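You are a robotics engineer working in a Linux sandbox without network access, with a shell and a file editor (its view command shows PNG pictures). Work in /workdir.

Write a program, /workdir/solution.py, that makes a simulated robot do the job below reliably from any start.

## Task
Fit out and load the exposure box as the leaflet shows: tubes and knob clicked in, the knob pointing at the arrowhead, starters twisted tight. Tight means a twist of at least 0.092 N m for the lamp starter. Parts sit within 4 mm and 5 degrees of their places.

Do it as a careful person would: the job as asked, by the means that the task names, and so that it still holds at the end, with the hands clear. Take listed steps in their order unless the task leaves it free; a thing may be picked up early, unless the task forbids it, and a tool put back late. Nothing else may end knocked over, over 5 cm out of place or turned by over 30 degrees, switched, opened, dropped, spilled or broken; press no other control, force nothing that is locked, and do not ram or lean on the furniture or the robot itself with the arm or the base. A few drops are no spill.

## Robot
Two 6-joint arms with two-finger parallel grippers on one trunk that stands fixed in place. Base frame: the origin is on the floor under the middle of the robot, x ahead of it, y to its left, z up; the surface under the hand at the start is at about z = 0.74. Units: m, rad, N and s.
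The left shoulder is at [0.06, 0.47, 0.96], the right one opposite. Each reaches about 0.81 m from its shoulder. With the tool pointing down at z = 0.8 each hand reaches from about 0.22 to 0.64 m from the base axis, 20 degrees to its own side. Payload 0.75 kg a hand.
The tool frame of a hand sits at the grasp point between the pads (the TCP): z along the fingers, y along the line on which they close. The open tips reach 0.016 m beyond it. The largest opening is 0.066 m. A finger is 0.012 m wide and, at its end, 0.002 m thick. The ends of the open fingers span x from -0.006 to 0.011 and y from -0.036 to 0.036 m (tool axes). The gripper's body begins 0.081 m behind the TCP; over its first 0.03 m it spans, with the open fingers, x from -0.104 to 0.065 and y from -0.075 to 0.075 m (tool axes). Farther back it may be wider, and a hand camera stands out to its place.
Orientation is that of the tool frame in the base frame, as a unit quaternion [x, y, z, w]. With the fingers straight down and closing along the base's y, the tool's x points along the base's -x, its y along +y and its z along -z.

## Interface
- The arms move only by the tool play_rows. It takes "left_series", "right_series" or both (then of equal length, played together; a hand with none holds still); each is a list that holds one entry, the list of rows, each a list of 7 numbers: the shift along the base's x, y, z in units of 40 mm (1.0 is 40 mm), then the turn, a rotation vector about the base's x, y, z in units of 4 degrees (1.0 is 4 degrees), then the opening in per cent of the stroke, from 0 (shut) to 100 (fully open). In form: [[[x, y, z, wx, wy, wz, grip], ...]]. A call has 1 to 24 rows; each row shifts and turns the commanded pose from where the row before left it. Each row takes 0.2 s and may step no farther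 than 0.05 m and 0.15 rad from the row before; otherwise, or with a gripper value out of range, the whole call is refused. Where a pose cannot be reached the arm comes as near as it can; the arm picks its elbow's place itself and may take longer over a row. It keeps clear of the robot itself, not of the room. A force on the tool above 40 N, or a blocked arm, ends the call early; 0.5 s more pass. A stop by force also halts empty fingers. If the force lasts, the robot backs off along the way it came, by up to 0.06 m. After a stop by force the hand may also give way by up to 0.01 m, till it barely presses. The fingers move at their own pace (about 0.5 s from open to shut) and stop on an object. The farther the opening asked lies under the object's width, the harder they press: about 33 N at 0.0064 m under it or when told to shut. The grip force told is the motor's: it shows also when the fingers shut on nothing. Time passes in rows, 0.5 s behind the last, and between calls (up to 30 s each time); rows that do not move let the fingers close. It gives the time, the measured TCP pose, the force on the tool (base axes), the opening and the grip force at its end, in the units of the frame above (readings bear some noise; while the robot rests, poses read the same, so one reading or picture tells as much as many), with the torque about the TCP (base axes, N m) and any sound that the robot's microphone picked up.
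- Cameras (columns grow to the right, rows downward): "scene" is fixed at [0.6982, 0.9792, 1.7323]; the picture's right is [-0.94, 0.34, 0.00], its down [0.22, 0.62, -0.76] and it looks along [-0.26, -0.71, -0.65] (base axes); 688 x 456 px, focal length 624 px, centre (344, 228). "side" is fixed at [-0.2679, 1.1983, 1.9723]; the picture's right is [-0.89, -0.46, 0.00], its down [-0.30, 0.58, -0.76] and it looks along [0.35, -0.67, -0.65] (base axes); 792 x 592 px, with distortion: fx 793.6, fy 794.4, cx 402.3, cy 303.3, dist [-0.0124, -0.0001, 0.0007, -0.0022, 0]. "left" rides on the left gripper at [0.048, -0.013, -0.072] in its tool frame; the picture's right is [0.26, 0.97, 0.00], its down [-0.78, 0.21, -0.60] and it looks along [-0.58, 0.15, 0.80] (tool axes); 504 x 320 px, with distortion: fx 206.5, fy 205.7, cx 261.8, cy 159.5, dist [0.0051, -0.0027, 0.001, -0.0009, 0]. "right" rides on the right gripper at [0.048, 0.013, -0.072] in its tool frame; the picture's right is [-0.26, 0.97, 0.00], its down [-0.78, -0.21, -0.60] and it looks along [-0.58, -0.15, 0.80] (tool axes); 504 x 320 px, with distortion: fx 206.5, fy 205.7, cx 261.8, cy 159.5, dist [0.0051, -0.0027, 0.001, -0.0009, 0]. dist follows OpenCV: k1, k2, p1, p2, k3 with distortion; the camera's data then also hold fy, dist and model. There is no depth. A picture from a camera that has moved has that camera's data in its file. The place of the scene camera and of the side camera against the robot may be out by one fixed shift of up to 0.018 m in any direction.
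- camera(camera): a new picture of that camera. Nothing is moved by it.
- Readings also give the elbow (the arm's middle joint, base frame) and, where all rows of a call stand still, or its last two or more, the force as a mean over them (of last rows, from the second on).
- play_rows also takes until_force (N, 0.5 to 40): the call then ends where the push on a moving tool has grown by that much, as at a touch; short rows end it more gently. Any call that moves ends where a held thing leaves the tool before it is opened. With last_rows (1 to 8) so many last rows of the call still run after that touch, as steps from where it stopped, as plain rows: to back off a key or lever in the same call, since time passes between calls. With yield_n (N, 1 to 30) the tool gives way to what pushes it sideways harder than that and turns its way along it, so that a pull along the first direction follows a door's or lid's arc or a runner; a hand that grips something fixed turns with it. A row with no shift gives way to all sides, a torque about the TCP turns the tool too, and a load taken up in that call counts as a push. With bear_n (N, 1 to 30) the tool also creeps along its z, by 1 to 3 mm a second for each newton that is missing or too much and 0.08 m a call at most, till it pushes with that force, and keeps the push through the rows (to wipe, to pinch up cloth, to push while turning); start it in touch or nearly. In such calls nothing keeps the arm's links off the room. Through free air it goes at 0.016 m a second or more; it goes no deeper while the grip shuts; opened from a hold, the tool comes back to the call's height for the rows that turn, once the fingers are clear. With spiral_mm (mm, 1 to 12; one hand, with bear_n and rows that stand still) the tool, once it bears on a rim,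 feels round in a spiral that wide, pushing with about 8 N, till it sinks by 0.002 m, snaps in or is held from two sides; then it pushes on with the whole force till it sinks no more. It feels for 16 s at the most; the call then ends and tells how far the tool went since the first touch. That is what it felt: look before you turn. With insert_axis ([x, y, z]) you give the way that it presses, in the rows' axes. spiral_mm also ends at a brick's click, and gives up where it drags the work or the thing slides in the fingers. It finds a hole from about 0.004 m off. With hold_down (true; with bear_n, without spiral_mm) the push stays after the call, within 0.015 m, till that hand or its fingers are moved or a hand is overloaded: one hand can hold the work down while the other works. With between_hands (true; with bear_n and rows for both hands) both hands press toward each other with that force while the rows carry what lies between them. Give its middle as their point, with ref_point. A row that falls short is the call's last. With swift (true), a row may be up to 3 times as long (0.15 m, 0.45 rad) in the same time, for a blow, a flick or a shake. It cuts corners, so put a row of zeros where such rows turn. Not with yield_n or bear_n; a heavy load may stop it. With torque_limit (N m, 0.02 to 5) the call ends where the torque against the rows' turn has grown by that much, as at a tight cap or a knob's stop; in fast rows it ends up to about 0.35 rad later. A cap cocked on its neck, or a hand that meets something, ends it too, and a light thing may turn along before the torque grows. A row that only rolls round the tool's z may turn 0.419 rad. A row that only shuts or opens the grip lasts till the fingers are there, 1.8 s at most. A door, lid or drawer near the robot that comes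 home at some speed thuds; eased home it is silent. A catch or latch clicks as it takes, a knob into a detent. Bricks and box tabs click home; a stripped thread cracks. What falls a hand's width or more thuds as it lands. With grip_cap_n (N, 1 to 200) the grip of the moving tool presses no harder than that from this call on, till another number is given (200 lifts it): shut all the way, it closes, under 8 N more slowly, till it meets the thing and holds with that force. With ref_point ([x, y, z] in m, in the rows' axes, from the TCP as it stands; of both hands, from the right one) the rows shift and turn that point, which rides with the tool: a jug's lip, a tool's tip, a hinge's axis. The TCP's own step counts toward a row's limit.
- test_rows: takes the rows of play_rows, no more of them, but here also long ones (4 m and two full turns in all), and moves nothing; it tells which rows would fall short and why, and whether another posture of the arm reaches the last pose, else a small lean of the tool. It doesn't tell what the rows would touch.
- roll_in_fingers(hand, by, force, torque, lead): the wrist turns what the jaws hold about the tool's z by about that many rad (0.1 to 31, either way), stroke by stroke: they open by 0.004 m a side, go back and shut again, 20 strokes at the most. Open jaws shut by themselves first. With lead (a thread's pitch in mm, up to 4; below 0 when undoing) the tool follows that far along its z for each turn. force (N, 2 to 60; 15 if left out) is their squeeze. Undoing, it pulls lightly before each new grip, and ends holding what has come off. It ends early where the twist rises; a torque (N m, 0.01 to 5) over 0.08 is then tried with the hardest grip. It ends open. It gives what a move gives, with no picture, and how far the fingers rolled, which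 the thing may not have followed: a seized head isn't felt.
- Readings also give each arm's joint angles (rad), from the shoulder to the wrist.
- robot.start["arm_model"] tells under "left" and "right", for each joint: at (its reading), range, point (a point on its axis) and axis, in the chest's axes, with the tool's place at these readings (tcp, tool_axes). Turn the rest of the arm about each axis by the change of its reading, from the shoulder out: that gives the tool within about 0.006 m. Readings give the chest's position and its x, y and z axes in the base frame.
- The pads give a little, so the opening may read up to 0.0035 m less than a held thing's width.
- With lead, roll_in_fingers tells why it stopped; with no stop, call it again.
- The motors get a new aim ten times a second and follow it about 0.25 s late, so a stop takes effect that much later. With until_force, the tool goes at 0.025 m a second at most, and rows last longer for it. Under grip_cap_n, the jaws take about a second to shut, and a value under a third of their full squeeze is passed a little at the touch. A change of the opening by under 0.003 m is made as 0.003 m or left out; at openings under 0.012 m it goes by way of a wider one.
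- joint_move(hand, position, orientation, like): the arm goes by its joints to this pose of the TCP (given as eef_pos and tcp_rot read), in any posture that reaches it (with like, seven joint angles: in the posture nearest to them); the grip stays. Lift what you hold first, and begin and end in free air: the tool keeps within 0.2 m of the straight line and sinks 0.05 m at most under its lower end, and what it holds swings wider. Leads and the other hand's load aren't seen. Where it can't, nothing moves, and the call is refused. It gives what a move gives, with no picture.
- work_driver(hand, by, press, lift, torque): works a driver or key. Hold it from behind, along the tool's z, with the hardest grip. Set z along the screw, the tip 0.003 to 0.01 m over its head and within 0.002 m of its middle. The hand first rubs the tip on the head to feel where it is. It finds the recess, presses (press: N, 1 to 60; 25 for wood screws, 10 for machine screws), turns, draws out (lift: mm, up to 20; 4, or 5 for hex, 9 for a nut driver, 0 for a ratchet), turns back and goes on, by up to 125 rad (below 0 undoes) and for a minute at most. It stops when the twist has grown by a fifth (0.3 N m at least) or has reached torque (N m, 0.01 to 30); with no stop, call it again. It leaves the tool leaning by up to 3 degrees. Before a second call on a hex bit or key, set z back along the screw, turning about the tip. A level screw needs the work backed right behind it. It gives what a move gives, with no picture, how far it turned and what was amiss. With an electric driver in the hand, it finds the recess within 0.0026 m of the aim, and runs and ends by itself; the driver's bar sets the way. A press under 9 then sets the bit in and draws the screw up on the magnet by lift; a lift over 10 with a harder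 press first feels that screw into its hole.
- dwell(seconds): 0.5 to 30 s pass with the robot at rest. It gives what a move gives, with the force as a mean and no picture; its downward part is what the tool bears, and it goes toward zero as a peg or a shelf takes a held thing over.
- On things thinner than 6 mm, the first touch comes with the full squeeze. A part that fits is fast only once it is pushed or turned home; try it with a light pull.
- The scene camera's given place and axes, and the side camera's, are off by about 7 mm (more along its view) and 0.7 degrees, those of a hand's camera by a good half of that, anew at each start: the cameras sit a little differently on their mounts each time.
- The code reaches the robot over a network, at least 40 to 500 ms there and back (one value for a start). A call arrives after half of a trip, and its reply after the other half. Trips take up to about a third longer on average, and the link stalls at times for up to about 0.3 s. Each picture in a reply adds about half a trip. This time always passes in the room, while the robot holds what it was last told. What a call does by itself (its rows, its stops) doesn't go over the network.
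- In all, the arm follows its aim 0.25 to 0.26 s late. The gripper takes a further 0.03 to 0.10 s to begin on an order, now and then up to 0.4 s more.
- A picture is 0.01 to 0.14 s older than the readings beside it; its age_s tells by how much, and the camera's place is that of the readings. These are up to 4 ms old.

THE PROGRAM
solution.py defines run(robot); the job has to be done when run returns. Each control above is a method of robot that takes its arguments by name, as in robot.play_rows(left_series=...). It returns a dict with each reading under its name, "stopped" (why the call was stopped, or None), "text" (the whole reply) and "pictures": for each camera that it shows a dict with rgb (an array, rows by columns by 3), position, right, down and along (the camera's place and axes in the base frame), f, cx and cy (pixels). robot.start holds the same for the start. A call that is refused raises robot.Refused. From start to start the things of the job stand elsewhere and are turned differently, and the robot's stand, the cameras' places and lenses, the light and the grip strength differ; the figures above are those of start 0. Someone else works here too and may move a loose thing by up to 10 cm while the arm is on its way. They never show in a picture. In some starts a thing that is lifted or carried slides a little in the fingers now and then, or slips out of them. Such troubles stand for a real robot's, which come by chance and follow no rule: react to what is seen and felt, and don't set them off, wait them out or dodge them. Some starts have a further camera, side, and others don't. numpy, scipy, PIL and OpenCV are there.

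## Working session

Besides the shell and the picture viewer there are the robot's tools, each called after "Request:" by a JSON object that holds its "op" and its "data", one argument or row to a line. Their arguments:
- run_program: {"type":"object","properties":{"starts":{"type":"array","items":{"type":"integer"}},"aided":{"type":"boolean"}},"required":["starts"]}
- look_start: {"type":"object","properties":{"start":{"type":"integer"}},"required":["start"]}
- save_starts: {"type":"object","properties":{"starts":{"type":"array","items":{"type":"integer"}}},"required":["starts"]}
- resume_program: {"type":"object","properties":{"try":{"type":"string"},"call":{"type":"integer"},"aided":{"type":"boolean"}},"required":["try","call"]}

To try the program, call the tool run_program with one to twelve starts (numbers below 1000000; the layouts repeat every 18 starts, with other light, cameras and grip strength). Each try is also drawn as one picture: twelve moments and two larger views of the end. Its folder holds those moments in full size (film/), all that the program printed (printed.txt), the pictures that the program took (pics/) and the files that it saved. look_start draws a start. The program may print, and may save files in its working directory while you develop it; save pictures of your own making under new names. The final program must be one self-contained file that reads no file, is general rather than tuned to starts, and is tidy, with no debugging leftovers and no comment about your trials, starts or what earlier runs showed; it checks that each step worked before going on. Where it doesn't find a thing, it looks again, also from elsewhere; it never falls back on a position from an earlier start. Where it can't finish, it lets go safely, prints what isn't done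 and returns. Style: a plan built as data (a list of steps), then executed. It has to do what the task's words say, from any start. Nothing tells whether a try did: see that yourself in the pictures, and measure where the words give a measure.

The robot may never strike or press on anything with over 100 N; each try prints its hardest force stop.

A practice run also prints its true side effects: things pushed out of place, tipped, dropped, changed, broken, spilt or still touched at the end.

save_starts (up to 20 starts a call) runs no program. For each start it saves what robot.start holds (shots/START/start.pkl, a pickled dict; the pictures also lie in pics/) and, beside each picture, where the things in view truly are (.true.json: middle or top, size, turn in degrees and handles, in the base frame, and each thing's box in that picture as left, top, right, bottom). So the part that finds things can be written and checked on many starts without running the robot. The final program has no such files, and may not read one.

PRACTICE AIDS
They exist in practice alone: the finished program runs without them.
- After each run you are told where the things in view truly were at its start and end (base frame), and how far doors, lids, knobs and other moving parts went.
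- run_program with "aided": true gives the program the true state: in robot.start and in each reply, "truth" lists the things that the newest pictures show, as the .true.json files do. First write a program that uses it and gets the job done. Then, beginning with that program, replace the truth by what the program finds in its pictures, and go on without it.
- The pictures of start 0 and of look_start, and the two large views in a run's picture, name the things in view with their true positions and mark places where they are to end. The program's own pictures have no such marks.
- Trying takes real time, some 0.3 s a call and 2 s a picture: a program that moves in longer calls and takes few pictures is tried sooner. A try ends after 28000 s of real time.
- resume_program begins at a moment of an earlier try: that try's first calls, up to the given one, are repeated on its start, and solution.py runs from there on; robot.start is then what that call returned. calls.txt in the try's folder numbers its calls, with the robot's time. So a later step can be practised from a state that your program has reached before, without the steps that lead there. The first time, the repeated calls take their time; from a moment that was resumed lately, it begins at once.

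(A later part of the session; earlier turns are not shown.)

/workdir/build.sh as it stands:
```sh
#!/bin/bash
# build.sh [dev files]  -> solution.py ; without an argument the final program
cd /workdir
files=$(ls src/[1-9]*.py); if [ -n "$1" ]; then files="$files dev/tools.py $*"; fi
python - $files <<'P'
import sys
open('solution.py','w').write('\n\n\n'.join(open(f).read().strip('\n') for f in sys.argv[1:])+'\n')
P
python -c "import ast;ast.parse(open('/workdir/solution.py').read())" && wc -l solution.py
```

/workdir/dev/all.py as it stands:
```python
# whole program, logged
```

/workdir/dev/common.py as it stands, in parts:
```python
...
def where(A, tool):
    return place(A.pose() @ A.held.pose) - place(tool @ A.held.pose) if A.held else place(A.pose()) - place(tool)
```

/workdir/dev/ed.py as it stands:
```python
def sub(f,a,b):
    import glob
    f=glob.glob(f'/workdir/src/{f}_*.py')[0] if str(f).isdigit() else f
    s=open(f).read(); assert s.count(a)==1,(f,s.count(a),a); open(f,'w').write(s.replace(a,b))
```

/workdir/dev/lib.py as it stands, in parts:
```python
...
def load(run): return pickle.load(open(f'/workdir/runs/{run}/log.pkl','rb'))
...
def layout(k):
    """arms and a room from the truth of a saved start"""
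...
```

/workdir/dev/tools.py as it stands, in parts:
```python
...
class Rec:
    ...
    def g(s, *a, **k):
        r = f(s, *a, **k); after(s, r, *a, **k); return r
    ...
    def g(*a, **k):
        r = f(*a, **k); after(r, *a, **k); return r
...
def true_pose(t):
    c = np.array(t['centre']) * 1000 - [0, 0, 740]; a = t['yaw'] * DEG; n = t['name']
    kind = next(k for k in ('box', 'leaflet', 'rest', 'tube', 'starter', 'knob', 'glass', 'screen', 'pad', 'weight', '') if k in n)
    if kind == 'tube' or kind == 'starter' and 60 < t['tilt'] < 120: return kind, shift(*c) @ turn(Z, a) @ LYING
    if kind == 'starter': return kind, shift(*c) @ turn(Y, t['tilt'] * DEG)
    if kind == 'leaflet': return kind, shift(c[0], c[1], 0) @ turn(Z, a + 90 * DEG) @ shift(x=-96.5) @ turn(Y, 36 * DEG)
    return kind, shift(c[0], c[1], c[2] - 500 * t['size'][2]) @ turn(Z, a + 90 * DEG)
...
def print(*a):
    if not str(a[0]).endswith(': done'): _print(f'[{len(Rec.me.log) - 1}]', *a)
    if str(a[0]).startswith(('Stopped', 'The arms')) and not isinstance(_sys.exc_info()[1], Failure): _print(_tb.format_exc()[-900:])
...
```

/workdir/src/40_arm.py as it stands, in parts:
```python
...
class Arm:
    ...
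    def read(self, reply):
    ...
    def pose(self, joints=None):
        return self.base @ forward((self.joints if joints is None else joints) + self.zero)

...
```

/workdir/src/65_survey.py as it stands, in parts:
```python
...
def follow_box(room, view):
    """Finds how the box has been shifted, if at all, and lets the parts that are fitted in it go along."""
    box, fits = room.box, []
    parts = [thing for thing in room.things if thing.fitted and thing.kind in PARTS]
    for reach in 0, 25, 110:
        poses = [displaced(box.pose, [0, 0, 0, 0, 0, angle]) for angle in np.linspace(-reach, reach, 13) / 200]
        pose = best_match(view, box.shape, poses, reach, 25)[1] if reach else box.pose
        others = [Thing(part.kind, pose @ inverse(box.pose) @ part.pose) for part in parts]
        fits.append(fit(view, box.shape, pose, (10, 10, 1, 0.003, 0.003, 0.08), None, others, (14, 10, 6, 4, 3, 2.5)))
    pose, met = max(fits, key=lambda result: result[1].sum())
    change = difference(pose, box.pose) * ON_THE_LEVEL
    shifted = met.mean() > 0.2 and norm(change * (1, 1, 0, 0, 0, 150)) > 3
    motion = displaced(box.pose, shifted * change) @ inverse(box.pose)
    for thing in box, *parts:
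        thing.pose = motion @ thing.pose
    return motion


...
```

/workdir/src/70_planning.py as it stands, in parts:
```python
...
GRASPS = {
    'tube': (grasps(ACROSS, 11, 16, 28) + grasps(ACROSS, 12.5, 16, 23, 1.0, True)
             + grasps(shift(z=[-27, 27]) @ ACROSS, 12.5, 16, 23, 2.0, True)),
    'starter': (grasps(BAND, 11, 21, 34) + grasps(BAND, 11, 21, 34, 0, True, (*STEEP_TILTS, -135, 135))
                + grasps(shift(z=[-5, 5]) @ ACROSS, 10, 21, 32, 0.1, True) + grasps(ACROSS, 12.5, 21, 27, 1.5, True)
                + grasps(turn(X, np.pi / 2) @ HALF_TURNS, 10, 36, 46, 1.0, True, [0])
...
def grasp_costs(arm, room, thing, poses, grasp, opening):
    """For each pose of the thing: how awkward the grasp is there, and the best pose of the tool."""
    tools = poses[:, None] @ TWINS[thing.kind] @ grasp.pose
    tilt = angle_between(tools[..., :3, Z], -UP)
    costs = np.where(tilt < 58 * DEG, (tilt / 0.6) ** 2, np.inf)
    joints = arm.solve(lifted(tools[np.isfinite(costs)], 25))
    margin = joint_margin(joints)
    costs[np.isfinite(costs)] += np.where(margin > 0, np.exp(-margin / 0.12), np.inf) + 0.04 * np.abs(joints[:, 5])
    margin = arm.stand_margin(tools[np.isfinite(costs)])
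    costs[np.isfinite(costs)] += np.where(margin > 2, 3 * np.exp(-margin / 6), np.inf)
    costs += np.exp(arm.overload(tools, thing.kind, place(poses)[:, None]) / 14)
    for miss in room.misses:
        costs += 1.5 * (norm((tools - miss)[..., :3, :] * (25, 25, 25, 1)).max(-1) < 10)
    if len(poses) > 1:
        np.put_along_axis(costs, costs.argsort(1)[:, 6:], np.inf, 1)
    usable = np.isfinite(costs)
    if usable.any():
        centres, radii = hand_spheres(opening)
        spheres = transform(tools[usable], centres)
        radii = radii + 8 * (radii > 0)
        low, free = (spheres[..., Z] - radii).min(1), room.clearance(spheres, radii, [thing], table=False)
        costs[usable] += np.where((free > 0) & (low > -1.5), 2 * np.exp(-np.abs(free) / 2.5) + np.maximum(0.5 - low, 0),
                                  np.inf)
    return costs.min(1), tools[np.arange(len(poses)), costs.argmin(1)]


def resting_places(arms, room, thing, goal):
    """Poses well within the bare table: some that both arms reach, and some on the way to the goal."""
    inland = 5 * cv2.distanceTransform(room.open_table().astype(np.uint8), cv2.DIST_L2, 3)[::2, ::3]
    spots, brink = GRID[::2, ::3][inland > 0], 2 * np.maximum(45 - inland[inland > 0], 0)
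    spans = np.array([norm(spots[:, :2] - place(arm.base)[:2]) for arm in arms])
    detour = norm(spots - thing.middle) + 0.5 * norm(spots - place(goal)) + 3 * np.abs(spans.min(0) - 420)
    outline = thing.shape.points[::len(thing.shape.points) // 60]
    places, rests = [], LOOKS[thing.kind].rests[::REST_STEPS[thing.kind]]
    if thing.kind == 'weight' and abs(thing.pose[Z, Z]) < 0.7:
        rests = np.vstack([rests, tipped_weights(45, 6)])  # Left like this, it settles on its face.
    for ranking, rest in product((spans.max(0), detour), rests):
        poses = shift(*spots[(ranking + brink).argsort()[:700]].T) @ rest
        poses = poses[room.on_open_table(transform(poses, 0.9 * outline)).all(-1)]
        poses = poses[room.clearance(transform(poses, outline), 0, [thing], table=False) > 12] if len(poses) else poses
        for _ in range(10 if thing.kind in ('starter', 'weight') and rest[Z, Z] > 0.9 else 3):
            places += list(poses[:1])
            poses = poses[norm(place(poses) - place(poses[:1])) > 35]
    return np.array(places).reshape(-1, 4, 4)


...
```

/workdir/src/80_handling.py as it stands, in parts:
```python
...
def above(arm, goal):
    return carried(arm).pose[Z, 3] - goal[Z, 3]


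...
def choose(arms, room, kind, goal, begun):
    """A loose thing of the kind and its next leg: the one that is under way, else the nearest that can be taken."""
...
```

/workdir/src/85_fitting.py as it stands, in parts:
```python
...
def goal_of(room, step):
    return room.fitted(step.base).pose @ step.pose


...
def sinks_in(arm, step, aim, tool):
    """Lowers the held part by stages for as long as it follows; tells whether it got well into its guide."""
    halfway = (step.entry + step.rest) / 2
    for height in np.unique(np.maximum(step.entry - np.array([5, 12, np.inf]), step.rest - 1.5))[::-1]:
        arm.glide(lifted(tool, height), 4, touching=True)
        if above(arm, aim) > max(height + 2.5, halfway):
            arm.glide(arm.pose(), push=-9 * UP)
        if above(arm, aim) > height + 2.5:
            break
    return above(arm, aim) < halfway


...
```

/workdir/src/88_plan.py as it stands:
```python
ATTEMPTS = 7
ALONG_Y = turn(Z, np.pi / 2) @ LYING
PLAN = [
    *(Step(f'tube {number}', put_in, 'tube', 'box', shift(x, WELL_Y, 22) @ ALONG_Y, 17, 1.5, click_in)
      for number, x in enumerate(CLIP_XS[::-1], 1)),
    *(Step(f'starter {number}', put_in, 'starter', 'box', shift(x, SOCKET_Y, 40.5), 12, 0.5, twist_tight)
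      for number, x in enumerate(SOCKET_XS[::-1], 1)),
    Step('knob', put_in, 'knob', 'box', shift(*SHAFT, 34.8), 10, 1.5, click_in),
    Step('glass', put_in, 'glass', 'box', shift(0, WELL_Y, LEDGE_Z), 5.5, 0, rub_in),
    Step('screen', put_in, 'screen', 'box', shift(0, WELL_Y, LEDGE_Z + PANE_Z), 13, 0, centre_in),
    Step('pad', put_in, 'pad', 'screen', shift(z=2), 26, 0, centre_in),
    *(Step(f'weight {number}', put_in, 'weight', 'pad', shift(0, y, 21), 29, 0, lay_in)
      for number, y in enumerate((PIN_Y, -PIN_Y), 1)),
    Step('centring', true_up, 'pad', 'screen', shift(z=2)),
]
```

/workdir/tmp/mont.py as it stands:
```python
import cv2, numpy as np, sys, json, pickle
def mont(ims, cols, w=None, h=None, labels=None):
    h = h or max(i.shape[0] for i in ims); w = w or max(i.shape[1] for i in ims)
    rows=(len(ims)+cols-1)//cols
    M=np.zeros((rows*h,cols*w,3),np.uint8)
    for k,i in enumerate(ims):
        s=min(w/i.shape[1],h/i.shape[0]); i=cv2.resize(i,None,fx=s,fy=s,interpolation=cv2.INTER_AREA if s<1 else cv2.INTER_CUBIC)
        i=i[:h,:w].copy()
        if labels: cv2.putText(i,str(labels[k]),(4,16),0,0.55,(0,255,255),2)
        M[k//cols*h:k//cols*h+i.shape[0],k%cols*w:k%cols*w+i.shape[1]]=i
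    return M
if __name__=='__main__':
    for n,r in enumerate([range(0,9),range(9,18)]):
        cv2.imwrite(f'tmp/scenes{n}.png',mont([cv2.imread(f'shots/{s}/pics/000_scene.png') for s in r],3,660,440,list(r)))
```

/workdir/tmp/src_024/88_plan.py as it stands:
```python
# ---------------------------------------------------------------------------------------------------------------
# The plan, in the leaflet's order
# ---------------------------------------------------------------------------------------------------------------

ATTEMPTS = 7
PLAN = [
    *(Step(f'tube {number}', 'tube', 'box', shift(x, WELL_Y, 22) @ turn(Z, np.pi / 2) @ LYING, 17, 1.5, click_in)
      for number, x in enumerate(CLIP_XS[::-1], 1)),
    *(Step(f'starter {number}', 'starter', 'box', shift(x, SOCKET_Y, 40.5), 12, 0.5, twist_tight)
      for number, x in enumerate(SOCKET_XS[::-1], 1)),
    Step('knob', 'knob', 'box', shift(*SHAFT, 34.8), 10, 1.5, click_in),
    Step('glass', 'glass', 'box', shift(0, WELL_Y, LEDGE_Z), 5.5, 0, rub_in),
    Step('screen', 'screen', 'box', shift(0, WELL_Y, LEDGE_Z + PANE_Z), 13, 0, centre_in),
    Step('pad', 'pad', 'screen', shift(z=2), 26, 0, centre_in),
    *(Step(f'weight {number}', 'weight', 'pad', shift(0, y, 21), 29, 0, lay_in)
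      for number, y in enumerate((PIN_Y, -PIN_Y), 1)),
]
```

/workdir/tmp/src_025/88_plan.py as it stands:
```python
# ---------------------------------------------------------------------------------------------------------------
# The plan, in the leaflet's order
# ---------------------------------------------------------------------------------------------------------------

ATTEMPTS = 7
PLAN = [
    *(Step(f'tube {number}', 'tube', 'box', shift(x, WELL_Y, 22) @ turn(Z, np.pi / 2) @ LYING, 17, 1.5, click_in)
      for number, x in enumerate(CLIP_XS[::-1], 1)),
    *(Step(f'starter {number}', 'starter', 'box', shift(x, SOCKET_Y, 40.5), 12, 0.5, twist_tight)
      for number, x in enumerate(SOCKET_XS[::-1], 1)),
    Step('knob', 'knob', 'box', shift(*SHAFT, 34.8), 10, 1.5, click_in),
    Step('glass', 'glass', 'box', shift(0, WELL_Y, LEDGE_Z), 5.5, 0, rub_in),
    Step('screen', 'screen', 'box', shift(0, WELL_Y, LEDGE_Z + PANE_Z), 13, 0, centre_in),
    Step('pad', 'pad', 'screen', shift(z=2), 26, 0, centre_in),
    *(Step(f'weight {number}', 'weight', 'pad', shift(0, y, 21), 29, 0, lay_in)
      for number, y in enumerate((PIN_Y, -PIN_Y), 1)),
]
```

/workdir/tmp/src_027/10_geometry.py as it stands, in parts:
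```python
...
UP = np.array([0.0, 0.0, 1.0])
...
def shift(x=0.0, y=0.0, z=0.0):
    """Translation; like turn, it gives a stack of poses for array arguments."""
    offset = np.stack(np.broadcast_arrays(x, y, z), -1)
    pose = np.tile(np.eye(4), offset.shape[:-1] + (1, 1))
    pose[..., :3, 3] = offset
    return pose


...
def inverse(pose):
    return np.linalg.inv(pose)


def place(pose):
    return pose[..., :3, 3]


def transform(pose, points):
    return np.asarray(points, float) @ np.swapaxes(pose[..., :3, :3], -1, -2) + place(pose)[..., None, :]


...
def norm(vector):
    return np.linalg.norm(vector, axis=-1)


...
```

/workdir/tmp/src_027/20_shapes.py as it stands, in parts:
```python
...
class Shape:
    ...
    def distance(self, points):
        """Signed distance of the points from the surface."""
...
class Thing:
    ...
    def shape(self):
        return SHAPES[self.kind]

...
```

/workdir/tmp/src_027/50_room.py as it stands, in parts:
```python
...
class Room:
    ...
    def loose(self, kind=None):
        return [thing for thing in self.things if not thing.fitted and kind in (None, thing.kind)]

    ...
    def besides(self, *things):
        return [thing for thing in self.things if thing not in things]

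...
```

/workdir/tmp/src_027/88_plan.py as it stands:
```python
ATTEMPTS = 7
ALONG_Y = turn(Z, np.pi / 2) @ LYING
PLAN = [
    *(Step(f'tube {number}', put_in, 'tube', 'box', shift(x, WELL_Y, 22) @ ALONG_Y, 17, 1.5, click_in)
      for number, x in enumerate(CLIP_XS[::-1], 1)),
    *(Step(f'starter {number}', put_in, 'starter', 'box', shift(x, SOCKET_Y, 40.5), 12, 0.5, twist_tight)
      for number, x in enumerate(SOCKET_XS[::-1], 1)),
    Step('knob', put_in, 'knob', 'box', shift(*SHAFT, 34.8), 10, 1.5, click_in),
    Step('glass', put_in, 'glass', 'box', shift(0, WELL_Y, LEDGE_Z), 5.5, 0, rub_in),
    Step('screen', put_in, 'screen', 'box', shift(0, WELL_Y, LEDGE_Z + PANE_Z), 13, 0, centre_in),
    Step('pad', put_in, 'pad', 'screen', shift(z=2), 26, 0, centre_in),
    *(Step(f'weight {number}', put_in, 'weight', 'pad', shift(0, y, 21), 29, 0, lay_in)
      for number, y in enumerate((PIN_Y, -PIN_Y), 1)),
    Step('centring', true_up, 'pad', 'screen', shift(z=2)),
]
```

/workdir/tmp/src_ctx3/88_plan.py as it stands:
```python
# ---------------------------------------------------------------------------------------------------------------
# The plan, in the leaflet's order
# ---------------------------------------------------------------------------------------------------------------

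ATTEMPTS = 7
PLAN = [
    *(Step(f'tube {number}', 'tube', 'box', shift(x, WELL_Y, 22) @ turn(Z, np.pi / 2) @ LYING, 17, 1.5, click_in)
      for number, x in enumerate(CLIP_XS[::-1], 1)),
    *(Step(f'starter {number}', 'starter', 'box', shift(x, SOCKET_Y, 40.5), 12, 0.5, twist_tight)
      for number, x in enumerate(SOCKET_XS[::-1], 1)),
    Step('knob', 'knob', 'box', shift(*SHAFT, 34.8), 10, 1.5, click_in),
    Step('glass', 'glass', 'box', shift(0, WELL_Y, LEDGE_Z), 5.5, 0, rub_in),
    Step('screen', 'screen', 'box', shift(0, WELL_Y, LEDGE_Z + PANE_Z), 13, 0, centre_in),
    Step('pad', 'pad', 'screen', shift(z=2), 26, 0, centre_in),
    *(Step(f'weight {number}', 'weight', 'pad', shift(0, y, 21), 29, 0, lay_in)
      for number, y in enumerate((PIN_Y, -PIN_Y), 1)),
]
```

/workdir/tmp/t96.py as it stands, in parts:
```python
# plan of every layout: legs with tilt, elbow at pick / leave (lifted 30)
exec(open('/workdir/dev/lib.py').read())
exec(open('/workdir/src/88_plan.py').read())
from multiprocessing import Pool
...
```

```bash
cd /workdir && cat > tmp/t116.py <<'E'
exec(open('/workdir/dev/lib.py').read())
exec(open('/workdir/src/88_plan.py').read())
look_for=lambda *a:None
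arms,room=layout(9)
for step in PLAN[:6]:
    goal=goal_of(room,step); begun=place(goal)
    for n in range(5):
        try: thing,leg=choose(arms,room,step.kind,goal,begun)
        except Setback: print('NONE'); break
        print(step.name,place(thing.pose).round(),place(leg.end).round(),GRASPS[step.kind].index(leg.grasp))
        thing.pose=leg.end; begun=thing.middle
        if leg.last: thing.fitted=True; break
t=room.loose('starter')[0]; print(place(t.pose))
for arm in arms:
    print(np.array([grasp_costs(arm,room,t,t.pose[None],g,g.opening)[0][0] for g in GRASPS['starter']]).round(1))
    print(np.array([grasp_costs(arm,room,t,goal[None],g,g.width+6)[0][0] for g in GRASPS['starter'][:7]]).round(1))
P=resting_places(arms,room,t,goal); print(len(P))
C=np.array([grasp_costs(arms[1],room,t,P,g,g.opening)[0] for g in GRASPS['starter']]).T
for p,c in zip(P,C): print(place(p).round(),p[:3,Z].round(1),np.flatnonzero(np.isfinite(c)))
E
python tmp/t116.py | cut -c1-200
```

```text
tube 1 [ 431. -303.   13.] [427.   0.  22.] 0
tube 2 [ 467. -306.   13.] [385.  -0.  22.] 0
tube 3 [ 503. -309.   13.] [343.  -0.  22.] 0
starter 1 [ 344. -274.   10.] [ 380. -250.   10.] 20
starter 1 [ 380. -250.   10.] [ 470. -385.   18.] 8
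starter 1 [ 470. -385.   18.] [ 440. -142.   40.] 0
starter 2 [ 366. -369.   10.] [ 480. -490.   18.] 8
starter 2 [ 480. -490.   18.] [ 395. -142.   40.] 0
NONE
[ 262. -200.   10.]
[inf inf inf inf inf inf inf inf inf inf inf inf inf inf inf inf inf inf inf inf inf inf inf inf inf inf inf inf inf inf inf inf inf inf inf inf inf inf inf inf inf inf inf]
[inf inf inf 1.1 1.2 1.2 1.3]
[inf inf inf inf inf inf inf inf inf inf inf inf inf 1.2 2.3 1.2 inf inf inf inf 1.  1.8 1.  inf inf inf inf 0.9 1.3 0.8 inf inf inf inf 0.2 0.2 inf inf inf inf inf inf inf]
[0.  0.2 0.2 0.6 0.6 1.1 1.1]
68
[240.   5.  10.] [1. 0. 0.] [15 17 22 24 29 31]
[260. -25.  10.] [1. 0. 0.] [13 15 20 22 27 29]
[260.  35.  10.] [1. 0. 0.] [13 15 20 22 27 29]
[240.   5.  10.] [0.7 0.7 0. ] [15 22 27 29 34]
[260. -25.  10.] [0.7 0.7 0. ] [13 15 22 27 29 35]
[260.  35.  10.] [0.7 0.7 0. ] [13 15 27 28 35]
[240.   5.  10.] [0. 1. 0.] [13 14 20 21 27 28 29 34 35]
[260. -25.  10.] [0. 1. 0.] [13 14 15 20 21 22 27 28 29 34 35]
[260.  35.  10.] [0. 1. 0.] [13 14 15 20 21 22 27 28 29 34 35]
[240.   5.  10.] [-0.7  0.7  0. ] [20 21 27 28 34]
[260. -25.  10.] [-0.7  0.7  0. ] [13 20 27 28 35]
[260.  35.  10.] [-0.7  0.7  0. ] [13 20 21 27 28 35]
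[240.   5.  10.] [-1.  0.  0.] [13 14 20 21 27 28]
[260. -25.  10.] [-1.  0.  0.] [13 14 16 20 21 27 28 30]
[260.  35.  10.] [-1.  0.  0.] [13 14 16 20 21 27 28 30]
[240.   5.  10.] [-0.7 -0.7  0. ] [28 35]
[260. -25.  10.] [-0.7 -0.7  0. ] [13 20 21 27 28 34]
[260.  35.  10.] [-0.7 -0.7  0. ] [13 20 27 28 34]
[240.   5.  10.] [-0. -1.  0.] [13 14 20 21 27 28 34 35]
[260. -25.  10.] [-0. -1.  0.] [13 14 15 20 21 22 27 28 29 34 35]
[260.  35.  10.] [-0. -1.  0.] [13 14 15 20 21 22 27 28 29 34 35]
[240.   5.  10.] [ 0.7 -0.7  0. ] [15 22 27 29 35]
[260. -25.  10.] [ 0.7 -0.7  0. ] [13 15 22 27 28 29 34]
[260.  35.  10.] [ 0.7 -0.7  0. ] [13 15 22 27 29 34]
[240.   5.  18.] [0. 0. 1.] [0 1 2 3 4 6]
[260. -25.  18.] [0. 0. 1.] [0 1 2 3 4 5]
[260.  35.  18.] [0. 0. 1.] [0 1 2 3 4 5]
[220. -25.  18.] [0. 0. 1.] [0 1 2 3 4]
[240. -55.  18.] [0. 0. 1.] [0 1 2 3 4]
[220.  35.  18.] [0. 0. 1.] [0 1 2 3 4]
[240.  65.  18.] [0. 0. 1.] [0 1 2 3 4]
[260. -85.  18.] [0. 0. 1.] [0 1 2 3 4 5]
[260.  95.  18.] [0. 0. 1.] [0 1 2 3 4 5]
[220. -85.  18.] [0. 0. 1.] [0 1 2 3 4 5]
[ 270. -115.   10.] [1. 0. 0.] [13 15 20 21 22 27 29]
[240. -85.  10.] [1. 0. 0.] [15 22 29 31]
[ 270. -160.   10.] [1. 0. 0.] [13 15 20 21 22 27 29]
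[ 260. -100.   10.] [0.7 0.7 0. ] [13 14 21 22 27 28 29 35]
[ 260. -145.   10.] [0.7 0.7 0. ] [13 14 15 20 21 22 27 28 29 34 35]
[220. -85.  10.] [0.7 0.7 0. ] [22 29]
[ 270. -115.   10.] [0. 1. 0.] [30 34 35]
[240. -85.  10.] [0. 1. 0.] [13 15 20 21 22 27 28 29 34 35]
[ 270. -160.   10.] [0. 1. 0.] [27 28 29 30 34 35]
[ 260. -100.   10.] [-0.7  0.7  0. ] [13 14 20 21 23 27 28 34 35]
[ 260. -145.   10.] [-0.7  0.7  0. ] [13 14 20 21 27 28 30 34 35]
[220. -85.  10.] [-0.7  0.7  0. ] []
[ 270. -115.   10.] [-1.  0.  0.] [13 14 20 21 27 28]
[240. -85.  10.] [-1.  0.  0.] [13 14 20 27 28]
[ 270. -160.   10.] [-1.  0.  0.] [13 14 20 21 27 28]
[ 260. -100.   10.] [-0.7 -0.7  0. ] [13 20 27 28 34]
[ 260. -145.   10.] [-0.7 -0.7  0. ] [13 20 27 34 35]
[220. -85.  10.] [-0.7 -0.7  0. ] []
[ 270. -115.   10.] [-0. -1.  0.] [31 34 35]
[240. -85.  10.] [-0. -1.  0.] [13 14 20 21 27 28 34 35]
[ 270. -160.   10.] [-0. -1.  0.] [27 28 29 34 35]
[ 260. -100.   10.] [ 0.7 -0.7  0. ] [13 15 22 27 29 31 34 35]
[ 260. -145.   10.] [ 0.7 -0.7  0. ] [13 15 17 20 22 24 27 28 29 31 34 35]
[220. -85.  10.] [ 0.7 -0.7  0. ] [31]
[ 270. -115.   18.] [0. 0. 1.] [0 1 2 3 4 5]
[240. -85.  18.] [0. 0. 1.] [0 1 2 3 4 5]
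[ 270. -160.   18.] [0. 0. 1.] [0 1 2 3 4 5]
[ 380. -235.   18.] [0. 0. 1.] [0 1 2 3 4 5 6 7 8 9]
[ 230. -130.   18.] [0. 0. 1.] [0 1 2 3 4]
[ 340. -235.   18.] [0. 0. 1.] [0 1 2 3 4 5 7 8 9]
[ 270. -205.   18.] [0. 0. 1.] [0 1 2 3 4 5 6 7]
[ 420. -235.   18.] [0. 0. 1.] [0 1 2 3 4 5 6 7 8 9]
[260. -55.  18.] [0. 0. 1.] [0 1 2 3 4 5]
[220. -55.  18.] [0. 0. 1.] [0 1 2 3 4]
```

```bash
cd /workdir && python - <<'E'
exec(open('/workdir/dev/lib.py').read())
for run,a,b in (('028_start204',425,560),('028_start203',420,505)):
    log=load(run); last=None
    for i in range(a,b):
        T={true_pose(x)[0]:x for x in log[i][2].get('truth',[])}
        s=' | '.join(f"{k} {np.round(np.array(T[k]['centre'])*1000-[0,0,740])} y{T[k]['yaw']:.0f} t{T[k]['tilt']:.0f}" for k in ('box','glass','screen') if k in T)
        if s!=last and log[i][0]=='camera' : print(i,log[i][3]['stack'][-3:-1],s,log[i][3].get('notes',''))
        last=s if log[i][0]=='camera' else last
E
```

```text
439 ['put_in', 'look'] box [485. 101.  27.] y-90 t0 | glass [485. 149.  55.] y-90 t0 | screen [417. 520.  14.] y114 t0 ['misfit -0.3 -0.9 -0.3 | -1.5 -0.9 -0.4', "leg ('left', 0, 18, 0, array([416., 521.,  -0.]), array([485., 151.,  51.]), True)"]
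442 ['fetch', 'hover'] glass [485. 149.  55.] y-90 t0 | screen [417. 520.  14.] y114 t0 
451 ['lower_into', 'look_in_hand'] box [485. 101.  27.] y-90 t0 | glass [485. 149.  55.] y-90 t0 | screen [486. 147.  86.] y-90 t1 
461 ['put_in', 'look'] box [485. 101.  27.] y-90 t0 | glass [485. 149.  55.] y-90 t0 | screen [485. 151.  71.] y-90 t4 ['misfit -0.6 2.3 5.8 | 0.5 -0.4 -0.6', 'SETBACK the screen is 6.3 mm and 0.9 degrees off']
477 ['lower_into', 'look_in_hand'] box [485. 101.  27.] y-90 t0 | glass [485. 149.  55.] y-90 t0 | screen [488. 152.  83.] y-90 t0 
488 ['put_in', 'look'] box [485. 101.  27.] y-90 t0 | glass [485. 149.  55.] y-90 t0 | screen [485. 153.  72.] y-90 t4 ['misfit -1.2 4.3 5.5 | 1.7 0.5 -0.6', 'SETBACK the screen is 7.1 mm and 1.8 degrees off']
503 ['lower_into', 'look_in_hand'] box [485. 101.  27.] y-90 t0 | glass [485. 149.  55.] y-90 t0 | screen [488. 153.  83.] y-90 t0 
518 ['put_in', 'look'] box [485. 101.  27.] y-90 t0 | glass [485. 149.  55.] y-90 t0 | screen [485. 153.  72.] y-90 t4 ['misfit 0.1 1.8 0.7 | 0.3 0.1 -1.0', "leg ('right', 0, 14, 0, array([ 344., -194.,    0.]), array([310., -25.,   0.]), False)"]
550 ['lower_into', 'look_in_hand'] box [485. 101.  27.] y-90 t0 | glass [485. 149.  55.] y-90 t0 | screen [485. 149.  65.] y-90 t0 
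427 ['lower_into', 'look_in_hand'] box [435.  51.  27.] y-90 t0 | glass [433. 102.  65.] y-90 t1 | screen [336. 359.  14.] y-61 t0 
439 ['put_in', 'look'] box [435.  51.  27.] y-90 t0 | glass [436. 100.  55.] y-90 t0 | screen [336. 359.  14.] y-61 t0 ['misfit 0.1 0.6 1.9 | 0.5 0.2 0.3', "leg ('left', 0, 18, 0, array([334., 362.,  -0.]), array([436., 104.,  51.]), True)"]
448 ['lower_into', 'look_in_hand'] box [435.  51.  27.] y-90 t0 | glass [436. 100.  55.] y-90 t0 | screen [434. 100.  78.] y-89 t1 
457 ['lower_into', 'look_in_hand'] box [435.  51.  27.] y-90 t0 | glass [436. 100.  55.] y-90 t0 | screen [431. 103.  85.] y-90 t0 
472 ['put_in', 'look'] box [435.  51.  27.] y-90 t0 | glass [436. 100.  55.] y-90 t0 | screen [435. 103.  72.] y-89 t4 ['misfit -0.2 3.6 6.8 | 0.9 -0.3 -0.5', 'SETBACK the screen is 7.7 mm and 1.1 degrees off']
488 ['lower_into', 'look_in_hand'] box [435.  51.  27.] y-90 t0 | glass [436. 100.  55.] y-90 t0 | screen [435. 101.  85.] y-90 t0 
500 ['put_in', 'look'] box [435.  51.  27.] y-90 t0 | glass [436. 100.  55.] y-90 t0 | screen [435.  99.  65.] y-90 t0 ['misfit 0.6 -1.0 -0.4 | -0.1 -0.2 -0.0', "leg ('right', 0, 14, 0, array([ 289., -172.,   -0.]), array([270.,   5.,   0.]), False)"]
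```

```bash
cd /workdir && python - <<'E'
exec(open('dev/ed.py').read())
sub(70,'''"""Poses well within the bare table: some that both arms reach, and some on the way to the goal."""''','''"""Poses well within the bare table: some that both arms reach, some on the way to the goal, some with room."""''')
sub(70,"""    outline = thing.shape.points[::len""","""    space = np.min([other.shape.distance(transform(inverse(other.pose), spots + 40 * UP))
                    for other in room.besides(thing)], 0)
    outline = thing.shape.points[::len""")
sub(70,"product((spans.max(0), detour), rests)","product((spans.max(0), detour, detour / 3 + 3 * np.maximum(130 - space, 0)), rests)")
E
(time python tmp/t96.py) > tmp/t96.out 2>&1 &
cat > tmp/t117.py <<'E'
exec(open('/workdir/dev/lib.py').read())
for run in sorted(os.listdir('/workdir/runs')):
    if run<'018' or run>'029': continue
    try: log=load(run)
    except Exception: continue
    G=None; o=''; prev=None
    for i,(n,kw,r,t) in enumerate(log):
        T={true_pose(x)[0]:x for x in r.get('truth',[])}
        if 'glass' in T: G=T['glass']
        if t.get('step')=='screen' and 'screen' in T and G:
            S=T['screen']; d=(np.array(S['centre'])-G['centre'])*1000
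            if 'sinks_in' in t['stack'] and prev!='sinks_in': o+=f" |"
            if 'sinks_in' in t['stack']: o+=f" ({d[0]:.0f},{d[1]:.0f},{d[2]-10:.0f},y{(S['yaw']-G['yaw']+90)%180-90:.0f},t{S['tilt']:.0f})"
        prev='sinks_in' if 'sinks_in' in t.get('stack',[]) else None
    if o: print(run[:3],run[9:],o[:260])
E
python tmp/t117.py
```

```text
022 47  | (2,2,8,y0,t0) (2,2,1,y0,t0) (2,2,0,y0,t0)
024 55  | (0,1,8,y0,t0) (-1,1,1,y0,t0) (-1,1,0,y0,t0)
024 58  | (0,-2,8,y0,t0) (0,-1,1,y0,t0) (0,-2,0,y0,t0)
024 59  | (0,0,8,y0,t0) (0,1,0,y0,t0) (1,0,0,y0,t0)
024 63  | (1,0,9,y0,t0) (1,0,2,y0,t0) (1,0,0,y0,t0)
024 64  | (-1,2,5,y0,t1) (0,0,1,y0,t1) (1,0,0,y0,t0)
024 68  | (-1,0,11,y0,t1) (-1,0,3,y0,t1) (-2,0,1,y0,t1)
025 72  | (1,2,8,y0,t1) (0,1,1,y0,t1) (1,1,0,y0,t0)
025 74  | (0,-14,11,y0,t2) (0,-15,7,y-1,t4) | (2,-1,11,y0,t0) (-1,2,2,y0,t1) (0,1,1,y0,t1) (0,1,0,y0,t0)
025 78  | (-2,0,8,y0,t0) (-1,0,3,y0,t0) (0,-1,1,y0,t0)
025 79  | (0,2,9,y1,t0) (0,2,2,y0,t0) (0,1,0,y0,t0)
025 84  | (2,27,13,y-1,t0) (1,28,10,y-1,t3) (2,27,8,y0,t5) | (0,17,12,y0,t1) (-2,20,10,y-1,t2) (0,17,7,y1,t5)
025 88  | (3,0,12,y0,t1) (3,0,12,y0,t1) | (0,2,10,y0,t1) (0,3,3,y0,t1) (2,2,2,y0,t1)
026 101  | (0,1,5,y1,t0) (0,0,0,y1,t0) (0,0,0,y1,t0)
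026 103  | (1,-2,11,y0,t1) (0,-1,0,y0,t0) (1,-1,0,y0,t0)
026 105  | (4,-2,12,y0,t1) (4,-2,11,y0,t2) | (1,-1,9,y0,t1) (2,-1,1,y0,t1) (2,0,0,y0,t0)
026 107  | (1,1,9,y0,t0) (1,1,2,y0,t0) (1,1,0,y0,t0)
026 93  | (-2,-1,8,y0,t0) (-2,0,1,y0,t0) (-2,-1,0,y0,t0)
026 98  | (-2,3,8,y0,t0) (-1,0,2,y0,t0) (-1,1,0,y0,t0)
027 111  | (0,-1,8,y0,t0) (1,-2,1,y0,t0) (1,-2,0,y0,t0)
027 116  | (-2,2,8,y0,t0) (-1,2,2,y0,t0) (-1,1,0,y0,t0)
027 119  | (-2,1,6,y0,t1) (-2,1,0,y0,t0) (0,0,0,y0,t0)
027 121  | (-1,-1,7,y0,t0) (1,-2,0,y0,t0) (1,-2,0,y0,t0)
027 123  | (2,1,8,y0,t0) (2,1,1,y0,t0) (2,1,0,y0,t0)
027 125  | (0,2,7,y0,t1) (0,2,1,y0,t0) (1,1,0,y0,t0)
028 201  | (0,-1,8,y0,t0) (-1,-1,1,y0,t0) (0,-2,0,y0,t0)
028 202  | (0,0,8,y0,t0) (-1,1,1,y0,t0) (-1,1,0,y0,t0)
028 203  | (-3,3,13,y0,t0) (-3,3,13,y0,t0) | (-2,3,11,y0,t1) (-3,5,8,y0,t3) (0,3,7,y0,t4) | (0,0,10,y0,t0) (0,0,3,y0,t0) (1,-1,1,y0,t0)
028 204  | (-1,2,9,y0,t2) (-1,2,6,y0,t4) | (2,4,9,y0,t3) (2,3,7,y0,t4) | (1,3,11,y0,t1) (0,5,7,y0,t4) (2,1,6,y0,t4)
028 205  | (0,-4,11,y0,t1) (0,-4,7,y0,t4) (1,-4,7,y0,t4)
```

```bash
cd /workdir && cat > tmp/t118.py <<'E'
exec(open('/workdir/dev/lib.py').read())
exec(open('/workdir/src/88_plan.py').read())
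H={}
Z0={'tube':22,'starter':40.5,'knob':34.8,'screen':51,'pad':53,'weight':74}
for run in sorted(os.listdir('/workdir/runs')):
    if run<'024' or run>'029': continue
    try: log=load(run)
    except Exception: continue
    B=np.array([[*np.array(x['centre'][:2])*1000,x['yaw']] for e in log for x in e[2].get('truth',[]) if 'box' in x['name']])
    if np.ptp(B,axis=0).max()>0.5: print(run,'box moved',np.ptp(B,axis=0))
    notes=[(i,n) for i,e in enumerate(log) for n in e[3].get('notes',[]) if n.startswith('box')]
    b0=[e[3]['box'] for e in log if 'box' in e[3]][0]
    d=[(i,(np.array(n.split()[1:],float)-place(b0)[:2]).round(1).tolist()) for i,n in notes]
    if d: print(run,[x for k,x in enumerate(d) if k==0 or x[1]!=d[k-1][1]],len(d))
    aim=None
    for i,(n,kw,r,t) in enumerate(log[:-1]):
        if 'as_seen' in t: aim=t['as_seen']
        if 'sinks_in' in t.get('stack',[]) and 'sinks_in' not in log[i+1][3]['stack'] and t['held']:
            k=t['held'][0]; P=t['pose']@t['held'][1]; z=P[2,3]-(aim@shift(*place(P)[:2],Z0[k]))[2,3]
            H.setdefault(k,[]).append((z,'lower_into' not in log[i+1][3]['stack']))
for k,v in H.items():
    v=np.array(v); print(k,'in',np.sort(v[v[:,1]>0,0]).round(1)[[0,len(v)//3]],np.sort(v[v[:,1]>0,0]).round(1)[-12:],'out',np.sort(v[v[:,1]==0,0]).round(0))
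E
python tmp/t118.py
```

```text
024_start58 [(515, [-0.0, -0.0])] 1
024_start63 box moved [1. 0. 0.]
024_start63 [(402, [-0.0, 0.0])] 1
024_start64 [(211, [0.0, 0.0])] 1
024_start68 box moved [1. 1. 0.]
024_start68 [(496, [-1.9, -2.1])] 2
025_start72 [(124, [2.1, 0.0]), (428, [-0.7, -0.3]), (503, [0.7, 0.7]), (593, [-1.2, -0.3]), (679, [0.3, -0.6]), (868, [-0.2, 0.9]), (932, [0.1, 2.5]), (968, [1.9, 1.3])] 20
025_start74 box moved [1. 1. 0.]
025_start74 [(89, [0.0, 0.0]), (502, [-1.2, -1.2]), (582, [0.0, -0.2])] 8
025_start78 [(161, [-0.0, -0.0]), (403, [-1.4, 0.6]), (562, [0.4, -1.1]), (635, [-0.8, 0.1])] 13
025_start79 [(140, [-0.0, 0.0]), (363, [1.7, 0.5]), (442, [-0.1, -0.7]), (634, [1.3, 1.2]), (645, [0.1, 0.7])] 13
025_start84 [(160, [0.0, -0.0]), (396, [1.4, 0.9]), (494, [-0.5, -1.1]), (526, [2.2, 0.4]), (563, [-1.3, 1.5]), (668, [2.3, -0.3]), (758, [-0.8, 1.2]), (775, [-1.7, -1.9])] 12
025_start88 box moved [1. 1. 0.]
025_start88 [(123, [0.0, -0.0]), (514, [-1.3, -0.1])] 7
026_start101 [(208, [-0.0, 0.0])] 6
026_start103 [(166, [-0.0, 0.0])] 6
026_start105 [(190, [-0.0, -0.0]), (296, [1.5, -1.2]), (311, [-0.4, -0.1]), (372, [1.1, -1.7])] 8
026_start107 [(171, [-0.0, -0.0]), (213, [1.3, 0.6])] 8
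026_start93 [(176, [0.0, -0.0]), (191, [1.5, -0.3]), (243, [-0.3, -0.1])] 8
026_start98 [(161, [-0.0, -0.0])] 6
027_start111 [(543, [0.0, -0.0])] 1
027_start116 [(491, [-0.0, 0.0])] 1
027_start119 box moved [1. 1. 0.]
027_start119 [(83, [-0.0, -0.0])] 2
027_start121 [(244, [-0.0, -0.0])] 2
027_start123 [(626, [-0.0, -0.0])] 1
027_start125 [(478, [0.0, 0.0])] 1
028_start201 box moved [1. 1. 0.]
028_start201 [(515, [0.0, 0.0])] 1
028_start202 box moved [0. 1. 0.]
028_start202 [(435, [-0.0, 0.0])] 2
028_start203 [(413, [-0.0, 0.0])] 3
028_start204 [(465, [1.8, 2.2])] 3
028_start205 [(461, [-0.0, 0.0])] 1
tube in [-1.6  0.1] [2.5 2.5 2.8 3.3 3.3 3.6 3.8 6.2 7.6 8.2 8.2 9.1] out [10. 15.]
starter in [-1.9 -0.2] [1.3 1.6 1.7 1.9 2.1 2.7 2.7 2.9 4.8 4.9 5.3 6.1] out [ 7. 10. 11. 11.]
knob in [-0.4  1.2] [1.  1.  1.2 1.3 1.4 1.7 1.8 1.9 2.1 2.3 2.8 3.3] out [ 8.  8.  8.  8.  9. 10. 10. 10. 10. 11. 11. 11. 11. 12. 13.]
screen in [-0.6  0.3] [0.9 0.9 1.3 1.5 3.9 5.3 5.5 6.2 6.3 6.3 6.3 6.3] out [11. 11. 12.]
pad in [-2.6  0.9] [ 1.   1.1  1.3  1.4  1.8  1.9  2.   2.5  2.8  3.   7.5 12.9] out [15. 17. 18. 18. 18. 19. 19. 19. 20. 20. 20. 20. 22. 23. 25. 26. 29.]
weight in [-0.9  1.5] [ 1.9  2.2  2.3  2.5  3.6  3.8  4.3  5.1 29.1 29.1 29.5 30.4] out [21. 27. 28. 29. 29. 29. 29. 29. 29. 29. 29. 29. 29. 29. 29. 29. 29. 29. 29. 29. 29. 29. 30. 30. 30. 30. 30. 30. 30. 30. 30. 30. 30. 30. 30. 30. 30. 30. 30. 30. 30. 30. 30. 30. 30. 31. 31. 31. 31.
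 31. 31. 31. 31. 31. 31. 31. 31. 31. 31. 31. 31. 31. 31. 31. 31. 31. 31. 31. 31. 31. 31. 31. 31. 31. 31. 32. 33. 40. 43. 45.]
```

```bash
cd /workdir && python - <<'E'
exec(open('dev/ed.py').read())
sub(85,"""    halfway = (step.entry + step.rest) / 2
""","""    well_in = (step.entry + 2 * step.rest) / 3
""")
sub(85,"max(height + 2.5, halfway)","max(height + 2.5, well_in)")
sub(85,"return above(arm, aim) < halfway","return above(arm, aim) < well_in")
sub(65,"norm(change * (1, 1, 0, 0, 0, 150)) > 3","norm(change * (1, 1, 0, 0, 0, 150)) > 5")
E
sleep 420; cat tmp/t96.out
```

```text
 0 tu[r0] tu[r0] tu[r0] st[r0] st[r0/0 r45/45 r0] st[r0/0 r45/45 r0] kn[r0] gl[l0g21] sc[l0] pa[r0] we[r12] we[r0] legs 16
 1 tu[r12] tu[r12] tu[r12] st[r0/0 r45/45 r0] st[r0] st[r45/45 r0] kn[r0] gl[l0g14] sc[l0] pa[r12!0.50] we[r0] we[r24] legs 15
 2 tu[r10 l0] tu[r0 l0] tu[r0 l0] st[r0/0 r45/45 r12!0.45] st[r12] st[r0/0 r45/45 r0] kn[r0] gl[l12g16] sc[l0] pa[r0 l0] we[r0 l12] we[r0 l0] legs 22
 3 tu[r0 l0] tu[r0 l0] tu[r0 l0] st[r12] st[r34/56 r0] st[r34/56 r0] kn[r0] gl[l12g2] sc[l0] pa[r0 l0] we[r0 l0] we[r24] legs 19
 4 tu[r0 l0] tu[r0 l0] tu[r0 l0] st[r0/0 r45/45 r12] st[r0/0 r45/45 r0] st[r0/0 r45/45 r0] kn[r0] gl[l0g21] sc[l0] pa[r0 l0] we[r0 l0] we[r24] legs 23
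 5 tu[r0 l0] tu[r0 l0] tu[r20 l0] st[r0/0 r45/45 r12] st[r0/0 r45/45 r0] st[r0] kn[r0] gl[l12g16] sc[l0] pa[r0 l0] we[r0 l0] we[r24] legs 21
 6 tu[r10 l0] tu[r10 l0] tu[r23 l0] st[r24/24 r45/45 r24] st[r0/0 l45/45 l12] st[r45/45 r12] kn[r0] gl[l12g51 l0g21] sc[l0] pa[r0 l0] we[l0] we[r0 l0] legs 23
 7 tu[r12] tu[r12] tu[r16] st[r0] st[r12/12 r45/45 r0] st[r45/45 r0] kn[r0] gl[l0g14] sc[l0] pa[r12!0.50] we[r0] we[r24] legs 15
 8 tu[r12 l10] tu[r12!0.50] tu[r12 l10] st[r0/0 r45/45 r0] st[r0] st[r45/45 r0] kn[r0] gl[l0g14] sc[l0] pa[r24] we[r12] we[r0 l0] legs 18
 9 tu[r0] tu[r0] tu[r0] st[r0/0 r45/45 r0] st[r0/0 r45/45 r0] st[r45/45 r0] kn[r0] gl[l0g14] sc[l0] pa[r0] we[r12] we[r0] legs 17
10 tu[r0 l0] tu[r10 l0] tu[r20 l0] st[r12] st[r0] st[r34/56 r0] kn[r0] gl[l0g14] sc[l0] pa[r12 l0] we[l0] we[r24] legs 17
11 tu[r10 l0] tu[r10 l0] tu[r16 l0] st[r12/12 l45/45 l24] st[r0/0 r45/45 l12!0.53] st[r12] kn[r0] gl[l24g10] sc[l0] pa[r0 l0] we[r0 l0] we[r0 l0] legs 22
12 tu[r0 l0] tu[r0 l0] tu[r10 l0] st[r12!0.45] st[r0/0 r45/45 r12] st[r45/45 r0] kn[r0] gl[l0g14] sc[l0] pa[r0 l0] we[r0 l0] we[r0 l0] legs 21
13 tu[r0 l0] tu[r0 l0] tu[r12 l0] st[r0/0 r45/45 r12!0.45] st[r0/0 r45/45 r12] st[r0/0 r45/45 r0] kn[r0] gl[l0g7] sc[l0] pa[r0 l0] we[l0] we[r0 l0] legs 23
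14 tu[r0 l0] tu[r10 l0] tu[r10 l0] st[r0/0 r45/45 r12!0.46] st[r12/12 r45/45 r12] st[r0] kn[r0] gl[l0g14] sc[l0] pa[r0 l0] we[r0 l0] we[r0 l12] legs 22
15 tu[r0 l0] tu[r0 l0] tu[r0 l0] st[r12/12 r45/45 r12!0.43] st[r0/0 r45/45 r12] st[r45/45 r0] kn[r0] gl[l0g14] sc[l0] pa[r0 l0] we[r12 l0] we[r0 l0] legs 23
16 tu[r0 l10] tu[r0 l10] tu[r23 l10] st[r45/45 r12] st[r45/45 r0] st[r45/45 r0] kn[r0] gl[l0g14] sc[l0] pa[l0] we[r12 l0] we[r24] legs 19
17 tu[r0] tu[r0] tu[r10] st[r0/0 r45/45 r0] st[r0/0 r45/45 r0] st[r0] kn[r0] gl[l0g14] sc[l0] pa[r0] we[r12] we[r0] legs 16

real	6m26.118s
user	11m47.496s
sys	0m16.806s
```

```bash
cd /workdir && python - <<'E'
exec(open('dev/ed.py').read())
sub(70,"np.where(margin > 2, 3 * np.exp(-margin / 6), np.inf)","np.where(margin > -5, 3 * np.exp(-margin / 6), np.inf)")
E
awk 'length>120{print FILENAME": "FNR}' src/*.py; ./build.sh dev/all.py && python dev/mock.py 0 | tail -5
```

```text
2098 solution.py
time 686.1000000000139 cpu 117 calls 394
```

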